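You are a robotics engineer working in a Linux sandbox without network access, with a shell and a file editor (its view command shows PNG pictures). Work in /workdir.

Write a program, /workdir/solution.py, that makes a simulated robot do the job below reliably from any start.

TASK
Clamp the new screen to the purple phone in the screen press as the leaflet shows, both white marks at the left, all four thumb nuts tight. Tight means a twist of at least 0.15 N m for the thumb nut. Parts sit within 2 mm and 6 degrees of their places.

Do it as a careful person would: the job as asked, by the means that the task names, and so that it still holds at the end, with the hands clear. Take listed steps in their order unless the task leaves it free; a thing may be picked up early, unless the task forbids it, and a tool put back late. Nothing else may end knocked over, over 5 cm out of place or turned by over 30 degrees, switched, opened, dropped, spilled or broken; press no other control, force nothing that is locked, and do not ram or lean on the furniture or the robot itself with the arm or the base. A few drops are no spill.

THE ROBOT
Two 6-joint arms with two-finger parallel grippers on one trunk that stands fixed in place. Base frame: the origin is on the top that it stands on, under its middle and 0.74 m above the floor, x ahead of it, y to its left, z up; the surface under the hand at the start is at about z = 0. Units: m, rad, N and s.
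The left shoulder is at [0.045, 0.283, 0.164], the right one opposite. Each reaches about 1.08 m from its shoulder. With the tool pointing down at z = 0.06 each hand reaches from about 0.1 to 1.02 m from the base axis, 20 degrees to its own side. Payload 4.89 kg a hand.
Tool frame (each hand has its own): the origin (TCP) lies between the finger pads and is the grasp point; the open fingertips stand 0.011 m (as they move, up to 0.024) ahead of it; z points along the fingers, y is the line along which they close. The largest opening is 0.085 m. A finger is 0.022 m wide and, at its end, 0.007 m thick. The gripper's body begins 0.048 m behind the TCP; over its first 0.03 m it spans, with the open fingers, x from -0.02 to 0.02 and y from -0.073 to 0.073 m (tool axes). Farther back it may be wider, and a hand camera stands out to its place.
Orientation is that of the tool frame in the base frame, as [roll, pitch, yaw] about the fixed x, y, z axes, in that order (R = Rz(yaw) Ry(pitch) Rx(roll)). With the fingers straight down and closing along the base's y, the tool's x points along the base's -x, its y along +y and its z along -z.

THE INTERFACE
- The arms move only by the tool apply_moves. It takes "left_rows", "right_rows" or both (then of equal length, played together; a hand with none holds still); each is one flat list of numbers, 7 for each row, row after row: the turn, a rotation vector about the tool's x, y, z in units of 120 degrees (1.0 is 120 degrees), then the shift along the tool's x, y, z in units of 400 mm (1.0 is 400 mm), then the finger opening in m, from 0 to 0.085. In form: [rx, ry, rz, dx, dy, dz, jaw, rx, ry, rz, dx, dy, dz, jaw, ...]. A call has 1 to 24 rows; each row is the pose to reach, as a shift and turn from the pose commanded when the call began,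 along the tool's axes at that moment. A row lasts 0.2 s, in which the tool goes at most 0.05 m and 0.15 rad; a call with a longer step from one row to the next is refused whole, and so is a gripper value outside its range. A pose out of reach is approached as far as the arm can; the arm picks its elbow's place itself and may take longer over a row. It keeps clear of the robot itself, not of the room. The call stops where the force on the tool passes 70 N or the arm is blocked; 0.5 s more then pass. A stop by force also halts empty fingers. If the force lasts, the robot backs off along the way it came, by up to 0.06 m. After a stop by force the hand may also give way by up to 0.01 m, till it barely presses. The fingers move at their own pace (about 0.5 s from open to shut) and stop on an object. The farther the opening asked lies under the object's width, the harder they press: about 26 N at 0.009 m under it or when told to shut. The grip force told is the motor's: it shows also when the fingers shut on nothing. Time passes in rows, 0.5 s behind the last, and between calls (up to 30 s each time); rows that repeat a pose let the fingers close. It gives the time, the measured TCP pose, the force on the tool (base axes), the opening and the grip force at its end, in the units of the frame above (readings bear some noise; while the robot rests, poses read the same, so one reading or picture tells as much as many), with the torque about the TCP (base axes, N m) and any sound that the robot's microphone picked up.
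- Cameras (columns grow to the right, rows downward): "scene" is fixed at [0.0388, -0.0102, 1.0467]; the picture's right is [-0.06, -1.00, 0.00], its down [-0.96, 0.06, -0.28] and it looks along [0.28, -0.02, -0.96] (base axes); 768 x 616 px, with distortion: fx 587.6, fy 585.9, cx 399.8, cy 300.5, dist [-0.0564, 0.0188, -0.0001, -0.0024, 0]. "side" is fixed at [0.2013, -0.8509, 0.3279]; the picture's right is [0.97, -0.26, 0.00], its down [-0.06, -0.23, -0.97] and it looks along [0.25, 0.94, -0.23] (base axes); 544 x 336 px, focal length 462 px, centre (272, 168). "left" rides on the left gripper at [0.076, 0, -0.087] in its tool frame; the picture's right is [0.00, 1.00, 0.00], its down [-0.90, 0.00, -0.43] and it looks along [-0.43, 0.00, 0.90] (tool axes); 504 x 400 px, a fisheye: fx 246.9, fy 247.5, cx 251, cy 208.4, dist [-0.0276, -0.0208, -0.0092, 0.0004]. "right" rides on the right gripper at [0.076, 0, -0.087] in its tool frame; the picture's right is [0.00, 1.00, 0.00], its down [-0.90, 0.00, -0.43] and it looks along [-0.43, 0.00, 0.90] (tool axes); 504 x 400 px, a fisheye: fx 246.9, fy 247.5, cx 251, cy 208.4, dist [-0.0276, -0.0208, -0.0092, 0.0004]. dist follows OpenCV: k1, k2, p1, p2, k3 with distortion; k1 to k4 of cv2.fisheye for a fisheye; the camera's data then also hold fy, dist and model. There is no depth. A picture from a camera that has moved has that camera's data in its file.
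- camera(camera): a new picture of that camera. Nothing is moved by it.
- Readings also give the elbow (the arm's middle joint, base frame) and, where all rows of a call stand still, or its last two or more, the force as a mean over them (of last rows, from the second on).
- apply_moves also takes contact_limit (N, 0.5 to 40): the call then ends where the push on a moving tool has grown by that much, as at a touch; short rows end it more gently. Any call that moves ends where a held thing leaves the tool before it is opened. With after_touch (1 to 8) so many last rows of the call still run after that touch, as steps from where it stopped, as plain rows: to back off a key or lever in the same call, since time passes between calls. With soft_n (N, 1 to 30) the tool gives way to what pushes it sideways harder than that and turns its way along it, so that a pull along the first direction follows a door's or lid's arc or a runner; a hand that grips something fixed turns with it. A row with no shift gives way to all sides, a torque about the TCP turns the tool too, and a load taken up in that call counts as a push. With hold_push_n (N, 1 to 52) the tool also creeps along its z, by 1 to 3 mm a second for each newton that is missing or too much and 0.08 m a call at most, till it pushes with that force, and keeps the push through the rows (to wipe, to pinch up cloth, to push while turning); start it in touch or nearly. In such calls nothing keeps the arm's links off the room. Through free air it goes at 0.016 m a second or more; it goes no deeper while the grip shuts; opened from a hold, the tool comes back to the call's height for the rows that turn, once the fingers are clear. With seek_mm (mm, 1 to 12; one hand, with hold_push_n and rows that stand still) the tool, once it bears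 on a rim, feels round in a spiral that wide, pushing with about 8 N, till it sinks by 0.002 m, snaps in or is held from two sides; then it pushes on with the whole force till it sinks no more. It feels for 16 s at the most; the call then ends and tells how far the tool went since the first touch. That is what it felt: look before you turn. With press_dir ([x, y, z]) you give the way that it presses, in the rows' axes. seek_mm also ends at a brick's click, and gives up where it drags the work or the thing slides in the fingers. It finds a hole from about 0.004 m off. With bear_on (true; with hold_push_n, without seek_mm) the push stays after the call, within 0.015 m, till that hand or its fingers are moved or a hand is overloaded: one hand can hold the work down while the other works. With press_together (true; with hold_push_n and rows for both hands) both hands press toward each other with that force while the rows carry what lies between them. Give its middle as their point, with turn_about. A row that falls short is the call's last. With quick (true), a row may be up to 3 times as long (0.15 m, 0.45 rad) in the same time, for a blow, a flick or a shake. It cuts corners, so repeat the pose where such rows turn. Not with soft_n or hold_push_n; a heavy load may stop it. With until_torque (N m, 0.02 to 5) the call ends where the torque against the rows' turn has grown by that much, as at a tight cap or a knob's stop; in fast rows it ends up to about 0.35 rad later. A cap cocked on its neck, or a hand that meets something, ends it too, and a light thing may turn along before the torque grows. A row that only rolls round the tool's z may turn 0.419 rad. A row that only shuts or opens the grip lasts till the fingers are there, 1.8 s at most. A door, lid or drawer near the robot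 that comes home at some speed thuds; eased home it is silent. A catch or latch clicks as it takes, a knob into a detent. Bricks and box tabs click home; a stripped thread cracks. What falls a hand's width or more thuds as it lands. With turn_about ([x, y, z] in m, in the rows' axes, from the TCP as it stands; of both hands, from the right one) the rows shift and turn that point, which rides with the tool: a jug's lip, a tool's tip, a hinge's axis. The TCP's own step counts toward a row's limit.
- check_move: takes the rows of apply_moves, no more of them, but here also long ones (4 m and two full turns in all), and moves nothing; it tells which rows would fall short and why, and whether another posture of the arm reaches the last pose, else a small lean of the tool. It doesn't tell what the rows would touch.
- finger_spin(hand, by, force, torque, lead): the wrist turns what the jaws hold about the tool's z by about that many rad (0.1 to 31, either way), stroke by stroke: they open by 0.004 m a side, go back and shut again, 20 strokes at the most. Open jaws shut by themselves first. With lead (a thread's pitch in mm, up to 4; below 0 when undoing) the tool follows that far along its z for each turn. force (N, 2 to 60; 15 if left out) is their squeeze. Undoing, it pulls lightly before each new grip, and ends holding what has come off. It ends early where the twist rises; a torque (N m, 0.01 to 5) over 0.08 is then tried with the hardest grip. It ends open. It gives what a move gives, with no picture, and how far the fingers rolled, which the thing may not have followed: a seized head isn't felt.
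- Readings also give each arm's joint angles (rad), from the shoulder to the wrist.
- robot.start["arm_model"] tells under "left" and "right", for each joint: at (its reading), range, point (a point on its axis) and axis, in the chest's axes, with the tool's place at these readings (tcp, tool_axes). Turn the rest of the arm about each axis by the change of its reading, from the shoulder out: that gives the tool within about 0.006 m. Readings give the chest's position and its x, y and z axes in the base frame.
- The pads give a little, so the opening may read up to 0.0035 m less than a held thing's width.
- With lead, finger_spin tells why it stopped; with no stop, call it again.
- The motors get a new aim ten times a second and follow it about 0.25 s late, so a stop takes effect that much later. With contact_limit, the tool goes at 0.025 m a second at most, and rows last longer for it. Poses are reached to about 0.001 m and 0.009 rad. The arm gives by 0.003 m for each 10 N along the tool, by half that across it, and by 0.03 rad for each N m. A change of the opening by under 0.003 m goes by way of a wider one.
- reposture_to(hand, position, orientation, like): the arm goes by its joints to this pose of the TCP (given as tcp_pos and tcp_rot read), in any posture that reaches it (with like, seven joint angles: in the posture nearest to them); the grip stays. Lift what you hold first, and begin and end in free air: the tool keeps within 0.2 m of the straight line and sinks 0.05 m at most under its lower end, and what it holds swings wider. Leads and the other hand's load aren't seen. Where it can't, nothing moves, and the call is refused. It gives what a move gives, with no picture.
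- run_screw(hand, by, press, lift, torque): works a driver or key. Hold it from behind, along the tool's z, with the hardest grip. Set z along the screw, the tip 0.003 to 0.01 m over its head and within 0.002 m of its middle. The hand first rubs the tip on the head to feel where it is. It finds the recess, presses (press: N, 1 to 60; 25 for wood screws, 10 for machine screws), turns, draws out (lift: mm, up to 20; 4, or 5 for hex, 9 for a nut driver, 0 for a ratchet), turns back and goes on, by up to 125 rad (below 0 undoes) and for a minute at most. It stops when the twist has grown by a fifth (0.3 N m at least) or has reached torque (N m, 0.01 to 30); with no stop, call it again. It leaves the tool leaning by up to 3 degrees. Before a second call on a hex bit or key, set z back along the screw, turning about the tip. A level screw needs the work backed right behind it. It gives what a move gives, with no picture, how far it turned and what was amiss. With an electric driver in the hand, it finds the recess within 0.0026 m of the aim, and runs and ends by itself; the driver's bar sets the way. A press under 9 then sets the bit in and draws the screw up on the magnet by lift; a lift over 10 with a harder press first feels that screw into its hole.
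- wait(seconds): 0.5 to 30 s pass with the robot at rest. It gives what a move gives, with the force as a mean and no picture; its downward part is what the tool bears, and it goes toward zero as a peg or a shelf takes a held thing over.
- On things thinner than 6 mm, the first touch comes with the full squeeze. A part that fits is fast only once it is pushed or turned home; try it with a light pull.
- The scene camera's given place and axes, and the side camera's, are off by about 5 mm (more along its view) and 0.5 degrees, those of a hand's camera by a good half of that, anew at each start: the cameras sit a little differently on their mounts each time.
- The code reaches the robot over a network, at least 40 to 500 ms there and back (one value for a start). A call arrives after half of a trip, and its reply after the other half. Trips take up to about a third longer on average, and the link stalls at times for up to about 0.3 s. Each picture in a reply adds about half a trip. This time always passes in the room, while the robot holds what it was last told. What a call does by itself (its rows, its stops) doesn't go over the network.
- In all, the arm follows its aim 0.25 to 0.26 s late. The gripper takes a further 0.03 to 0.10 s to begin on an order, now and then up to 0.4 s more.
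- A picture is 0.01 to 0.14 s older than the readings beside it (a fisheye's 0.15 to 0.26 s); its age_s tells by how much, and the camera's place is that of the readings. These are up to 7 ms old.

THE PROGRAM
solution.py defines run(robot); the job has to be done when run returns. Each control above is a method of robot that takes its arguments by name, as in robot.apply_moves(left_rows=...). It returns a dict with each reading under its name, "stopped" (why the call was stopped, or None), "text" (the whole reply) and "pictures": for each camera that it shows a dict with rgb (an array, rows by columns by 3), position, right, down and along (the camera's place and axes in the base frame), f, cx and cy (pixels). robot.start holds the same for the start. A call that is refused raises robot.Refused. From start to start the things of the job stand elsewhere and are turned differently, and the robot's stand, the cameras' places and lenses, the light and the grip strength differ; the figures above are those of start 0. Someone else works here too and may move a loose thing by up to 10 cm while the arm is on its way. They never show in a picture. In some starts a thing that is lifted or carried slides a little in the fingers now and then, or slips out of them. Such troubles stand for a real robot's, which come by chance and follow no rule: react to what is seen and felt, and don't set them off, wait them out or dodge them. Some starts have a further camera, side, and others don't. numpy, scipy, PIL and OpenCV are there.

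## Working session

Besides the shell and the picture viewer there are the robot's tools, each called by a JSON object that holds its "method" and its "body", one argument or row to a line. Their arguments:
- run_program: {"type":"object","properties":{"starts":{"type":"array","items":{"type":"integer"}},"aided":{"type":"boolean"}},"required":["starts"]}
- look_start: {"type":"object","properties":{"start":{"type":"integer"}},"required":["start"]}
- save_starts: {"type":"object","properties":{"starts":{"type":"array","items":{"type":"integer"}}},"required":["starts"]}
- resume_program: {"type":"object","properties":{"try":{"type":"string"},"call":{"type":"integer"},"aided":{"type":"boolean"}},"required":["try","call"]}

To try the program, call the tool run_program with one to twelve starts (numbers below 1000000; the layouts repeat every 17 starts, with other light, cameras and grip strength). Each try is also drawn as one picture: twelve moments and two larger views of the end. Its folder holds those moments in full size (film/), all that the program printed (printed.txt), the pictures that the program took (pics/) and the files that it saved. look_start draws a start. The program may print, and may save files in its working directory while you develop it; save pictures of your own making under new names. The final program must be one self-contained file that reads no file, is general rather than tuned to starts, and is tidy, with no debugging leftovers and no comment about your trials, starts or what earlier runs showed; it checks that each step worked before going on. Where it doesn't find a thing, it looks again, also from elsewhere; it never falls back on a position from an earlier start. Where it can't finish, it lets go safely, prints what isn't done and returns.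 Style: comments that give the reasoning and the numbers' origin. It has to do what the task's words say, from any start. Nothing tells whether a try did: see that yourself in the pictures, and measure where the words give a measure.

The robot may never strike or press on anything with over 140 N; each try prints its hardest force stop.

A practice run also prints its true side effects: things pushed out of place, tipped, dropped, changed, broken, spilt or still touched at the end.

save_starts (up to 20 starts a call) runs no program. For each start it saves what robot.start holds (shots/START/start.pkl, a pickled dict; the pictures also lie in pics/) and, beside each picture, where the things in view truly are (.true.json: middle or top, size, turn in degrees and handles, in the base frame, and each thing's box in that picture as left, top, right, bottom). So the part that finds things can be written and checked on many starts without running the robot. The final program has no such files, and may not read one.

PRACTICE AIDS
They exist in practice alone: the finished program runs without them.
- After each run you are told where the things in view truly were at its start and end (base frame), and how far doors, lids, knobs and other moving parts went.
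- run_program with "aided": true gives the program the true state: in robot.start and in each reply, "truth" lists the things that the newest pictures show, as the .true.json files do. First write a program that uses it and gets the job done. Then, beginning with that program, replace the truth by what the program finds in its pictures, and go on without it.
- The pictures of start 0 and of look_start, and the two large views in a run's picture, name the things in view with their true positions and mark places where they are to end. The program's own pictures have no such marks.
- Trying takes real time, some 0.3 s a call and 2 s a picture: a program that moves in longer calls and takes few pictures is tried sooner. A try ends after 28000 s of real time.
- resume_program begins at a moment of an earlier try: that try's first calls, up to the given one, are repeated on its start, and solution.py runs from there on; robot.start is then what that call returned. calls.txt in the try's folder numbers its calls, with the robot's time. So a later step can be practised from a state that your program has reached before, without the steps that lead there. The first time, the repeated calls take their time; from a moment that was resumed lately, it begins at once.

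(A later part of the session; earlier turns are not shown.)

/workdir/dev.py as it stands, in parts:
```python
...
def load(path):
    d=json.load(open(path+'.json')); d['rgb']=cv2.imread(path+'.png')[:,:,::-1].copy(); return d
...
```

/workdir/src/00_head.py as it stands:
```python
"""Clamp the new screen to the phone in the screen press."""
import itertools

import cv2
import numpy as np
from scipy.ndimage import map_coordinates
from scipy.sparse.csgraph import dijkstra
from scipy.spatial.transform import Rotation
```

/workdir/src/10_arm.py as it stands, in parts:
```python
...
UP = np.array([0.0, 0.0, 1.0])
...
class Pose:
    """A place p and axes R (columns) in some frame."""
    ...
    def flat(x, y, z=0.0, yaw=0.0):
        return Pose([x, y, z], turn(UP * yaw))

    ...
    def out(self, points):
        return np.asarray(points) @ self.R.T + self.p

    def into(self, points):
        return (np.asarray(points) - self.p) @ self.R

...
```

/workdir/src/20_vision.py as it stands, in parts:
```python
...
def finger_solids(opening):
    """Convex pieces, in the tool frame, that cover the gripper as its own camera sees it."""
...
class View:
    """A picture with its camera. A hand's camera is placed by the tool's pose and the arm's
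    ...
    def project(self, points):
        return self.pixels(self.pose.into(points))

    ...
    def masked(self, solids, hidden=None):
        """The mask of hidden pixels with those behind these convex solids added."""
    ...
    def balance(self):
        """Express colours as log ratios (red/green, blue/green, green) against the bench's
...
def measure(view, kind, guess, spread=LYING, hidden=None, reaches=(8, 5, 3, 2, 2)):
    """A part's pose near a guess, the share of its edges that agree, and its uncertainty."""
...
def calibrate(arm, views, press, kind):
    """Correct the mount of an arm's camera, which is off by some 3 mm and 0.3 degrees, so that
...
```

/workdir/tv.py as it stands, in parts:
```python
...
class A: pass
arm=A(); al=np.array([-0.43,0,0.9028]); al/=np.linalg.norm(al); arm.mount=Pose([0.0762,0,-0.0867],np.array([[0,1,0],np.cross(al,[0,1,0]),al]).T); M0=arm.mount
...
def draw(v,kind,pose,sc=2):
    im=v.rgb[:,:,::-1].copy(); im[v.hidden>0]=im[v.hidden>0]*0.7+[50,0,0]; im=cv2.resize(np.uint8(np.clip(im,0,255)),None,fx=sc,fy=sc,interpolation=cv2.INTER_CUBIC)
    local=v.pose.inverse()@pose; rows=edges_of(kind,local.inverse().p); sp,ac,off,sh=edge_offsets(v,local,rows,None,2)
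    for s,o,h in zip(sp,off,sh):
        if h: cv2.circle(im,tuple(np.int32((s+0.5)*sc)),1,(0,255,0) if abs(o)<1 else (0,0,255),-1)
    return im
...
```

```bash
cd /workdir; python - <<'EOF'
import pickle, numpy as np
P=pickle.load(open('runs/009_start0/pics.pkl','rb'))
for i in range(37,44):
    n,h,o,c,t=P[i]
    print(i,o['right_tcp_pos'],[(x['name'][-5:],x['centre'],x['yaw'],x['tilt'],x['foot_top_z']) for x in t if (x['name']=='thumb nut' and np.hypot(*(np.array(x['centre'][:2])-o['right_tcp_pos'][:2]))<0.01) or x['name']=='screen press'])
EOF
cat > t2.py <<'EOF'
from tv import *
np.set_printoptions(precision=2,suppress=True,linewidth=200)
P=pickle.load(open('runs/009_start0/pics.pkl','rb'))
def V(i):
    n,h,o,c,t=P[i]; arm=A(); arm.mount=M[h]; tool=Pose(o[h+'_tcp_pos'],Rotation.from_euler('xyz',o[h+'_tcp_rot']).as_matrix()); v=View(c,arm,tool)
    v.hidden=v.masked([tool.out(s) for s in finger_solids(o[h+'_finger_gap'])]); v.balance(); return v
M={'left':M0,'right':M0}
for h,idx,k in (('left',(0,1,2),'press'),('right',(13,14,15),'filled press')):
    vs=[V(i) for i in idx]; a=vs[0].arm
    for v in vs: v.arm=a
    calibrate(a,vs,Pose.flat(.357,.058,0,np.radians(-98)),k); M[h]=a.mount
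ims=[]
for i,k,dz in ((31,'buffer',None),(32,'buffer',.027),(33,'buffer',.027),(36,'nut',None),(37,'nut',.0264),(38,'nut',.0264),(39,'nut',.0264),(35,'buffer',None)):
    v=V(i)
    g=Pose.flat(*(v.tool.p+v.tool.R[:,2]*dz),v.tool.yaw) if dz else {31:Pose.flat(.4968,.398),36:Pose.flat(.4369,-.3138),35:Pose.flat(.398,.016,.014)}[i]
    p,sh,d=measure(v,k,g,(0.003,0.003,1e-4,1e-4,1e-4,1e-4)); print(i,k,v.tool.into(p.p)*1000,sh,d*1000)
    c=np.int32(v.project(p.p+UP*0.007)*5); ims.append(draw(v,k,p,5)[c[1]-190:c[1]+190,c[0]-190:c[0]+190])
cv2.imwrite('tmp/a.png',np.vstack([np.hstack(ims[:4]),np.hstack(ims[4:])]))
EOF
python t2.py
```

```text
37 [0.4376, -0.3136, 0.0264] [('press', [0.357, 0.058, 0.032], -98.0, 0, [0.0, 0.064]), ('b nut', [0.437, -0.313, 0.008], 161.0, 1, [0.0, 0.015])]
38 [0.3969, 0.0158, 0.0947] [('press', [0.357, 0.058, 0.032], -98.0, 0, [0.0, 0.064]), ('b nut', [0.397, 0.015, 0.076], -98.0, 1, [0.069, 0.083])]
39 [0.3974, 0.0144, 0.0895] [('press', [0.357, 0.058, 0.032], -98.0, 0, [0.0, 0.064]), ('b nut', [0.397, 0.013, 0.071], -99.0, 1, [0.064, 0.078])]
40 [0.3977, 0.0141, 0.0869] [('press', [0.357, 0.057, 0.032], -98.0, 0, [0.0, 0.064]), ('b nut', [0.398, 0.014, 0.066], 144.0, 0, [0.059, 0.073])]
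41 [0.3971, 0.0135, 0.0839] [('press', [0.357, 0.056, 0.032], -99.0, 0, [0.0, 0.064]), ('b nut', [0.397, 0.014, 0.063], -1.0, 0, [0.056, 0.07])]
42 [0.3968, 0.0133, 0.0817] [('press', [0.357, 0.056, 0.032], -99.0, 0, [0.0, 0.064]), ('b nut', [0.397, 0.013, 0.061], 74.0, 0, [0.054, 0.068])]
43 [0.399, 0.0119, 0.1289] [('press', [0.357, 0.056, 0.032], -99.0, 0, [0.0, 0.064]), ('b nut', [0.397, 0.013, 0.061], 74.0, 0, [0.054, 0.068])]
31 buffer [-0.98 -0.63 56.  ] 0.9375 [0.17 0.15 0.1  0.1  0.1  0.01]
32 buffer [-0.56  0.67 27.  ] 0.42857142857142855 [0.28 0.43 0.1  0.1  0.1  0.01]
33 buffer [-1.01 -0.03 27.  ] 0.22857142857142856 [0.27 0.59 0.1  0.1  0.1  0.01]
36 nut [-0.91 -0.06 55.7 ] 0.765625 [0.2  0.16 0.1  0.1  0.1  0.01]
37 nut [-0.36  0.07 26.4 ] 0.5957446808510638 [0.2  0.21 0.1  0.1  0.1  0.01]
38 nut [-0.31  0.28 26.4 ] 0.44680851063829785 [0.21 0.32 0.1  0.1  0.1  0.01]
39 nut [-0.36  0.29 26.4 ] 0.44680851063829785 [0.21 0.32 0.1  0.1  0.1  0.01]
35 buffer [ -1.42   0.45 115.6 ] 0.75 [0.24 0.2  0.1  0.1  0.1  0.01]
```

View /workdir/tmp/a.png

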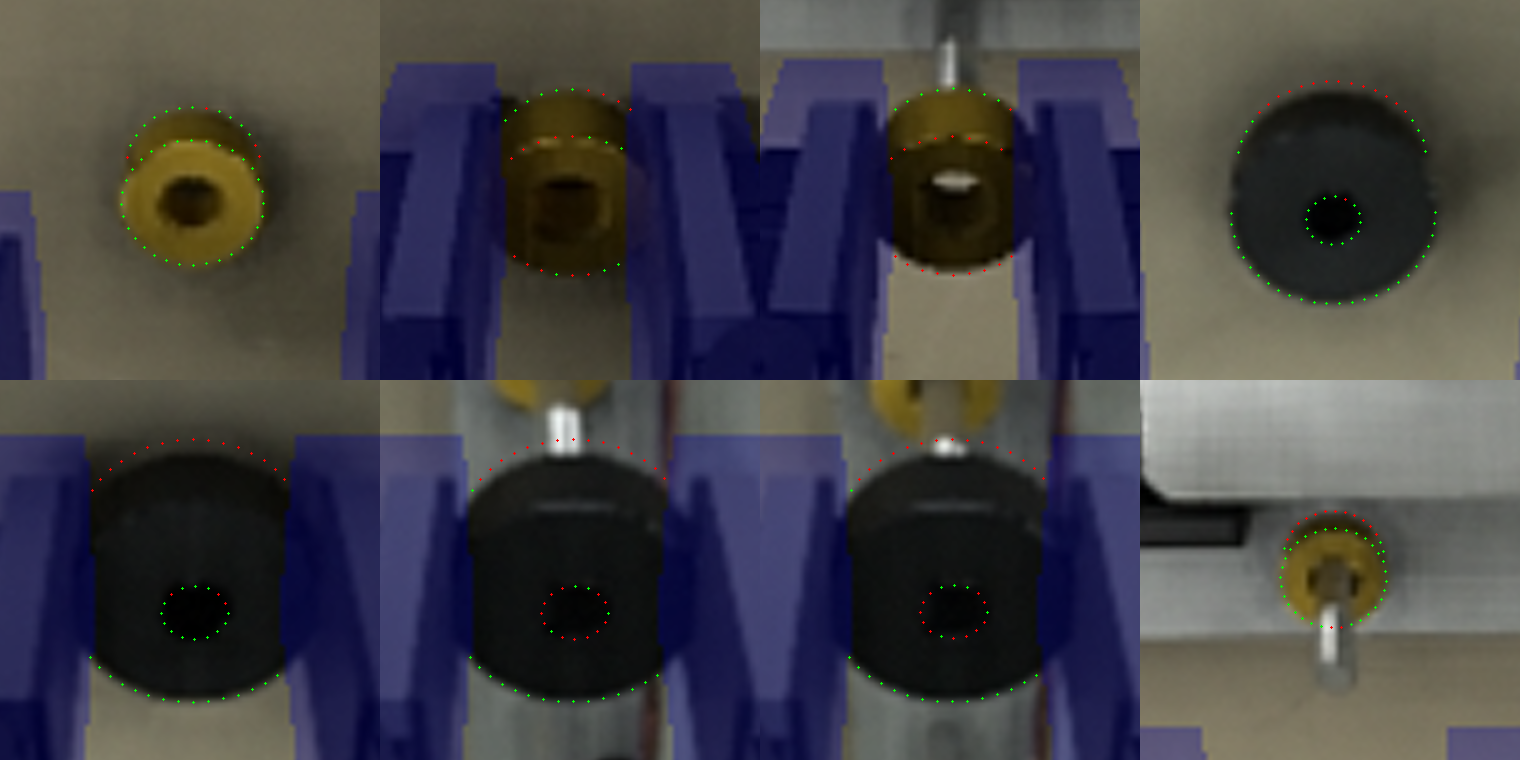

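```bash
cd /workdir; ls; wc -l src/*.py; cat src/00_head.py src/05_parts.py src/10_arm.py
```

```text
cl.sh
dev.py
devlog.py
exp1.py
exp2.py
exp_base.py
fit0.py
mont.py
orc.py
pics
pm.py
runs
shots
solution.py
src
start0
stats.py
t1.py
t2.py
tmp
tp.py
ts.py
tv.py
    8 src/00_head.py
   37 src/05_parts.py
  191 src/10_arm.py
  440 src/20_vision.py
  113 src/25_bench.py
  265 src/30_motion.py
  121 src/35_grips.py
 1175 total
"""Clamp the new screen to the phone in the screen press."""
import itertools

import cv2
import numpy as np
from scipy.ndimage import map_coordinates
from scipy.sparse.csgraph import dijkstra
from scipy.spatial.transform import Rotation


# --------------------------------------------------------------------------------------
# The kit. Sizes are in metres, measured in close pictures and by touch. A part's frame has
# its origin in the middle of its underside and x along its length.
# --------------------------------------------------------------------------------------
SIZE = {'press': (0.176, 0.124, 0.014), 'mat': (0.180, 0.160, 0.003),
        'phone': (0.132, 0.060, 0.008), 'screen': (0.128, 0.056, 0.002),
        'pad': (0.131, 0.059, 0.004), 'plate': (0.131, 0.059, 0.008),
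        'bar': (0.112, 0.018, 0.010), 'buffer': (0.018, 0.018, 0.010),
        'nut': (0.025, 0.025, 0.014)}
SLABS = ('phone', 'screen', 'pad', 'plate')         # the leaflet's steps 2 to 5
RINGS = ('buffer', 'nut')
COUNT = {'press': 1, 'phone': 1, 'screen': 1, 'pad': 1, 'plate': 1, 'bar': 2, 'buffer': 4, 'nut': 4}
MAT_OFFSET = 0.235                                  # of each mat from the middle between them
RISER, RISER_OFFSET = (0.044, 0.110, 0.012), 0.047  # two blocks on each mat carry the slabs

# In the press's frame its label runs along the edge at -y, so the white marks belong at -x.
STUDS = [(x, y) for x in (-0.036, 0.036) for y in (-0.046, 0.046)]
STUD_TOP = 0.064
NEST_INNER, NEST_OUTER, NEST_ARM_END, NEST_TOP = (0.0665, 0.0305), (0.0765, 0.0384), 0.050, 0.032
# Height of each part's underside in the finished stack.
SEAT = {'phone': 0.014, 'screen': 0.021, 'pad': 0.023, 'plate': 0.027, 'bar': 0.035,
        'buffer': 0.045, 'nut': 0.055}

# The leaflet's sheet, from the middle of its lower edge: half width, lean back and height.
LEAFLET_HALF, LEAFLET_DEPTH, LEAFLET_TOP = 0.212, 0.150, 0.270

# What isn't part of the job keeps its place by the mats: ranges of x and y from the middle
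# between the mats, and heights.
FURNITURE = {'left wall': ((-1.5, 1.0), (0.60, 1.2), 2.0), 'back wall': ((0.415, 1.0), (-2.0, 2.0), 2.0),
             'cup': ((0.285, 0.390), (-0.425, -0.320), 0.125), 'bottle': ((0.275, 0.355), (0.46, 0.54), 0.21),
             'other kit, small parts': ((-0.10, 0.14), (-0.58, -0.43), 0.03),
             'other kit, posts': ((-0.045, 0.05), (-0.465, -0.44), 0.085),
             'other kit, tall parts': ((-0.11, 0.165), (-1.2, -0.505), 0.21),
             'other kit, leaflet': ((0.18, 0.42), (-1.2, -0.66), 0.29)}
WORKTOP = (-0.37, 0.40), (-0.43, 0.58)              # where loose parts may lie, likewise


# --------------------------------------------------------------------------------------
# Geometry
# --------------------------------------------------------------------------------------
UP = np.array([0.0, 0.0, 1.0])


def wrap(angle, period=2 * np.pi):
    return (angle + period / 2) % period - period / 2


def turn(vector):
    """Rotation matrix of a rotation vector."""
    return cv2.Rodrigues(np.asarray(vector, float))[0]


def turn_of(matrix):
    """Rotation vector of a rotation matrix."""
    return Rotation.from_matrix(matrix).as_rotvec()


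class Pose:
    """A place p and axes R (columns) in some frame."""

    def __init__(self, p, R=None):
        self.p = np.array(p, float)
        self.R = np.eye(3) if R is None else R

    @staticmethod
    def flat(x, y, z=0.0, yaw=0.0):
        return Pose([x, y, z], turn(UP * yaw))

    @property
    def yaw(self):
        return np.arctan2(self.R[1, 0], self.R[0, 0])

    def __matmul__(self, other):
        return Pose(self.out(other.p), self.R @ other.R)

    def inverse(self):
        return Pose(-self.R.T @ self.p, self.R.T)

    def out(self, points):
        return np.asarray(points) @ self.R.T + self.p

    def into(self, points):
        return (np.asarray(points) - self.p) @ self.R

    def moved(self, shift):
        return Pose(self.p + shift, self.R)

    def nudged(self, step):
        """Shifted by step[:3] and turned by step[3:], both in its own axes."""
        return Pose(self.out(step[:3]), self.R @ turn(step[3:]))

    def apart(self, other):
        """Distance on the plan."""
        return np.linalg.norm((self.p - other.p)[:2])


def tool_axes(heading, lean=0.0, roll=0.0):
    """Fingers down, the camera's side (tool x) towards `heading`. A lean about the closing
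    line moves the wrist away from the camera's side, a roll towards one finger."""
    c, s = np.cos(heading), np.sin(heading)
    return np.array([[c, s, 0], [s, -c, 0], [0, 0, -1.0]]) @ turn([roll, 0, 0]) @ turn([0, lean, 0])


def tip_reach(opening):
    """How far the fingertips stand ahead of the TCP (measured by touching the bench)."""
    return np.interp(opening, [0.0, 0.018, 0.025, 0.040, 0.056, 0.060, 0.070, 0.085],
                     [0.0239, 0.0242, 0.0240, 0.0225, 0.0198, 0.0189, 0.0160, 0.0107])


# --------------------------------------------------------------------------------------
# The arms as chains of balls
# --------------------------------------------------------------------------------------
# The right arm, from robot.start["arm_model"]; the left one is its mirror image.
ARM_BASE = np.array([0.06, -0.42, 0.164])
UPPER_ARM, FOREARM, SIDE_STEP, WRIST_LINK, HAND_LENGTH = 0.425, 0.392, 0.134, 0.100, 0.242
# Joint ranges (swing, shoulder, elbow, three of the wrist), a little inside the real ones
# and away from the stretched elbow and the straight wrist, where steering is poor.
JOINT_LOW = np.array([-2.9, -1.60, 0.25, -1.10, 0.45, -2.98])
JOINT_HIGH = np.array([2.9, 1.90, 2.82, 4.70, 2.69, 2.98])


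def chain(start, end, radius, count):
    return np.c_[np.linspace(start, end, count), np.full(count, radius)]


# The trunk as the pictures show it: a foot, a bracket and a pole that leans backwards.
TRUNK = np.vstack([[[0, 0, 0.025, 0.053]],
                   chain([-0.10, 0.012, 0.08], [0.064, 0.012, 0.08], 0.02, 9),
                   chain([-0.10, -0.012, 0.08], [0.064, -0.012, 0.08], 0.02, 9),
                   chain([0, 0, 0.10], [-0.17, 0, 0.80], 0.028, 22)])


def hand_balls(opening):
    """Balls (x, y, z, radius) round the gripper and its camera, in the tool frame."""
    tip, half = tip_reach(opening), opening / 2
    finger = np.array([[x, half + y, tip - back, r] for x in (-0.007, 0.0, 0.007)
                       for y, back, r in ((0.0035, 0.004, 0.0045), (0.004, 0.012, 0.005),
                                          (0.006, 0.025, 0.007))]
                      + [[0, half + 0.014, tip - 0.044, 0.016],
                         [0, 0.047 + 0.11 * opening, -0.066, 0.018],
                         [0, 0.016 + half / 2, -0.050, 0.019]])
    body = [[0, 0, -0.088, 0.042], [0, 0, -0.125, 0.040],
            [0.078, 0, -0.102, 0.030], [0.045, 0, -0.128, 0.022]]
    return np.vstack([finger, finger * [1, -1, 1, 1], body])


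class Linkage:
    """One arm's kinematics in the posture that it starts in. A configuration is (swing,
    reach and height of the wrist, the wrist's pitch, bend and roll): straight lines between
    configurations go round the arm's own base and keep an upright tool upright."""
    FOOT, INNER, OUTER = 3, 15, 26                  # the balls up to the shoulder, elbow and wrist

    def __init__(self, side):
        self.mirror = np.array([1.0, 1.0 if side == 'right' else -1.0, 1.0])
        self.base = ARM_BASE * self.mirror

    def config(self, pose):
        """The configuration for a tool pose; NaN where the wrist can't get there."""
        x, z = pose.R[:, 0] * self.mirror, pose.R[:, 2] * self.mirror
        wrist = pose.p * self.mirror - HAND_LENGTH * z - ARM_BASE
        distance = np.hypot(wrist[0], wrist[1])
        if distance < SIDE_STEP + 0.01:
            return np.full(6, np.nan)
        swing = wrap(np.arctan2(wrist[1], wrist[0]) - np.arcsin(SIDE_STEP / distance))
        ahead = np.array([np.cos(swing), np.sin(swing), 0])
        pitch = np.arctan2(-z @ ahead, -z[2])
        link = np.cos(pitch) * ahead - np.sin(pitch) * UP
        wrist = wrist - WRIST_LINK * link
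        return np.array([swing, wrist @ ahead, wrist[2], pitch, np.arccos(z @ np.cross(UP, ahead)),
                         np.arctan2(-x @ np.cross(z, link), -x @ link)])

    def frames(self, configs):
        swing, reach, height, pitch, bend, roll = np.atleast_2d(configs).T[:, :, None]
        ahead = np.cos(swing) * [1, 0, 0] + np.sin(swing) * [0, 1, 0]
        side = np.cross(UP, ahead)
        link = np.cos(pitch) * ahead - np.sin(pitch) * UP
        z = np.cos(bend) * side - np.sin(bend) * (np.sin(pitch) * ahead + np.cos(pitch) * UP)
        x = -np.cos(roll) * link - np.sin(roll) * np.cross(z, link)
        wrist = ARM_BASE + reach * ahead + height * UP
        tcp = wrist + SIDE_STEP * side + WRIST_LINK * link + HAND_LENGTH * z
        x, z = x * self.mirror, z * self.mirror
        return ahead, side, link, wrist, tcp * self.mirror, np.stack([x, np.cross(z, x), z], -1)

    def pose(self, config):
        tcp, axes = self.frames(config)[-2:]
        return Pose(tcp[0], axes[0])

    def joints(self, configs):
        swing, reach, height, pitch, bend, roll = np.atleast_2d(configs).T
        elbow = np.arccos(np.clip((reach ** 2 + height ** 2 - UPPER_ARM ** 2 - FOREARM ** 2)
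                                  / (2 * UPPER_ARM * FOREARM), -1, 1))
        shoulder = np.arctan2(reach, height) - np.arctan2(
            FOREARM * np.sin(elbow), UPPER_ARM + FOREARM * np.cos(elbow))
        return np.stack([swing, shoulder, elbow, shoulder + elbow - pitch, bend, roll], -1)

    def in_range(self, configs):
        joints = self.joints(configs)
        return np.all((joints > JOINT_LOW) & (joints < JOINT_HIGH), axis=1)

    def balls(self, configs, carried):
        """Centres (configuration, ball, 3) and radii of the arm's links, followed by those of
        `carried`, balls in the tool frame. The radii are the housings' in the pictures."""
        ahead, side, link, wrist, tcp, axes = self.frames(configs)
        shoulder = self.joints(configs)[:, 1:2]
        base = ARM_BASE + 0 * ahead
        elbow = base + UPPER_ARM * (np.sin(shoulder) * ahead + np.cos(shoulder) * UP)
        outer = wrist + SIDE_STEP * side
        links = [(base - 0.13 * UP, base, 0.065, 3),
                 (base + 0.06 * side, base + 0.155 * side, 0.062, 3),
                 (base + 0.138 * side, elbow + 0.138 * side, 0.052, 10),
                 (elbow + 0.155 * side, elbow + 0.01 * side, 0.062, 3),
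                 (elbow + 0.007 * side, wrist + 0.007 * side, 0.044, 10),
                 (wrist - 0.015 * side, outer, 0.043, 4),
                 (outer - 0.015 * link, outer + WRIST_LINK * link, 0.043, 3)]
        centres = [np.linspace(a, b, n, axis=1) * self.mirror for a, b, _, n in links]
        carried = np.vstack([chain([0, 0, -0.257], [0, 0, -0.165], 0.043, 4), carried])
        centres.append(tcp[:, None] + carried[:, :3] @ axes.transpose(0, 2, 1))
        radii = [np.full(n, r) for _, _, r, n in links] + [carried[:, 3]]
        return np.concatenate(centres, 1), np.concatenate(radii)


def ball_gap(centres, radii, others, other_radii):
    """Per configuration, the least gap between two sets of balls."""
    a, b = centres.astype(np.float32), others.astype(np.float32)
    square = (a * a).sum(-1)[..., None] + (b * b).sum(-1)[..., None, :] - 2 * a @ np.swapaxes(b, -1, -2)
    return ((np.sqrt(np.abs(square)) - other_radii.astype(np.float32)).min(2) - radii).min(1)
```

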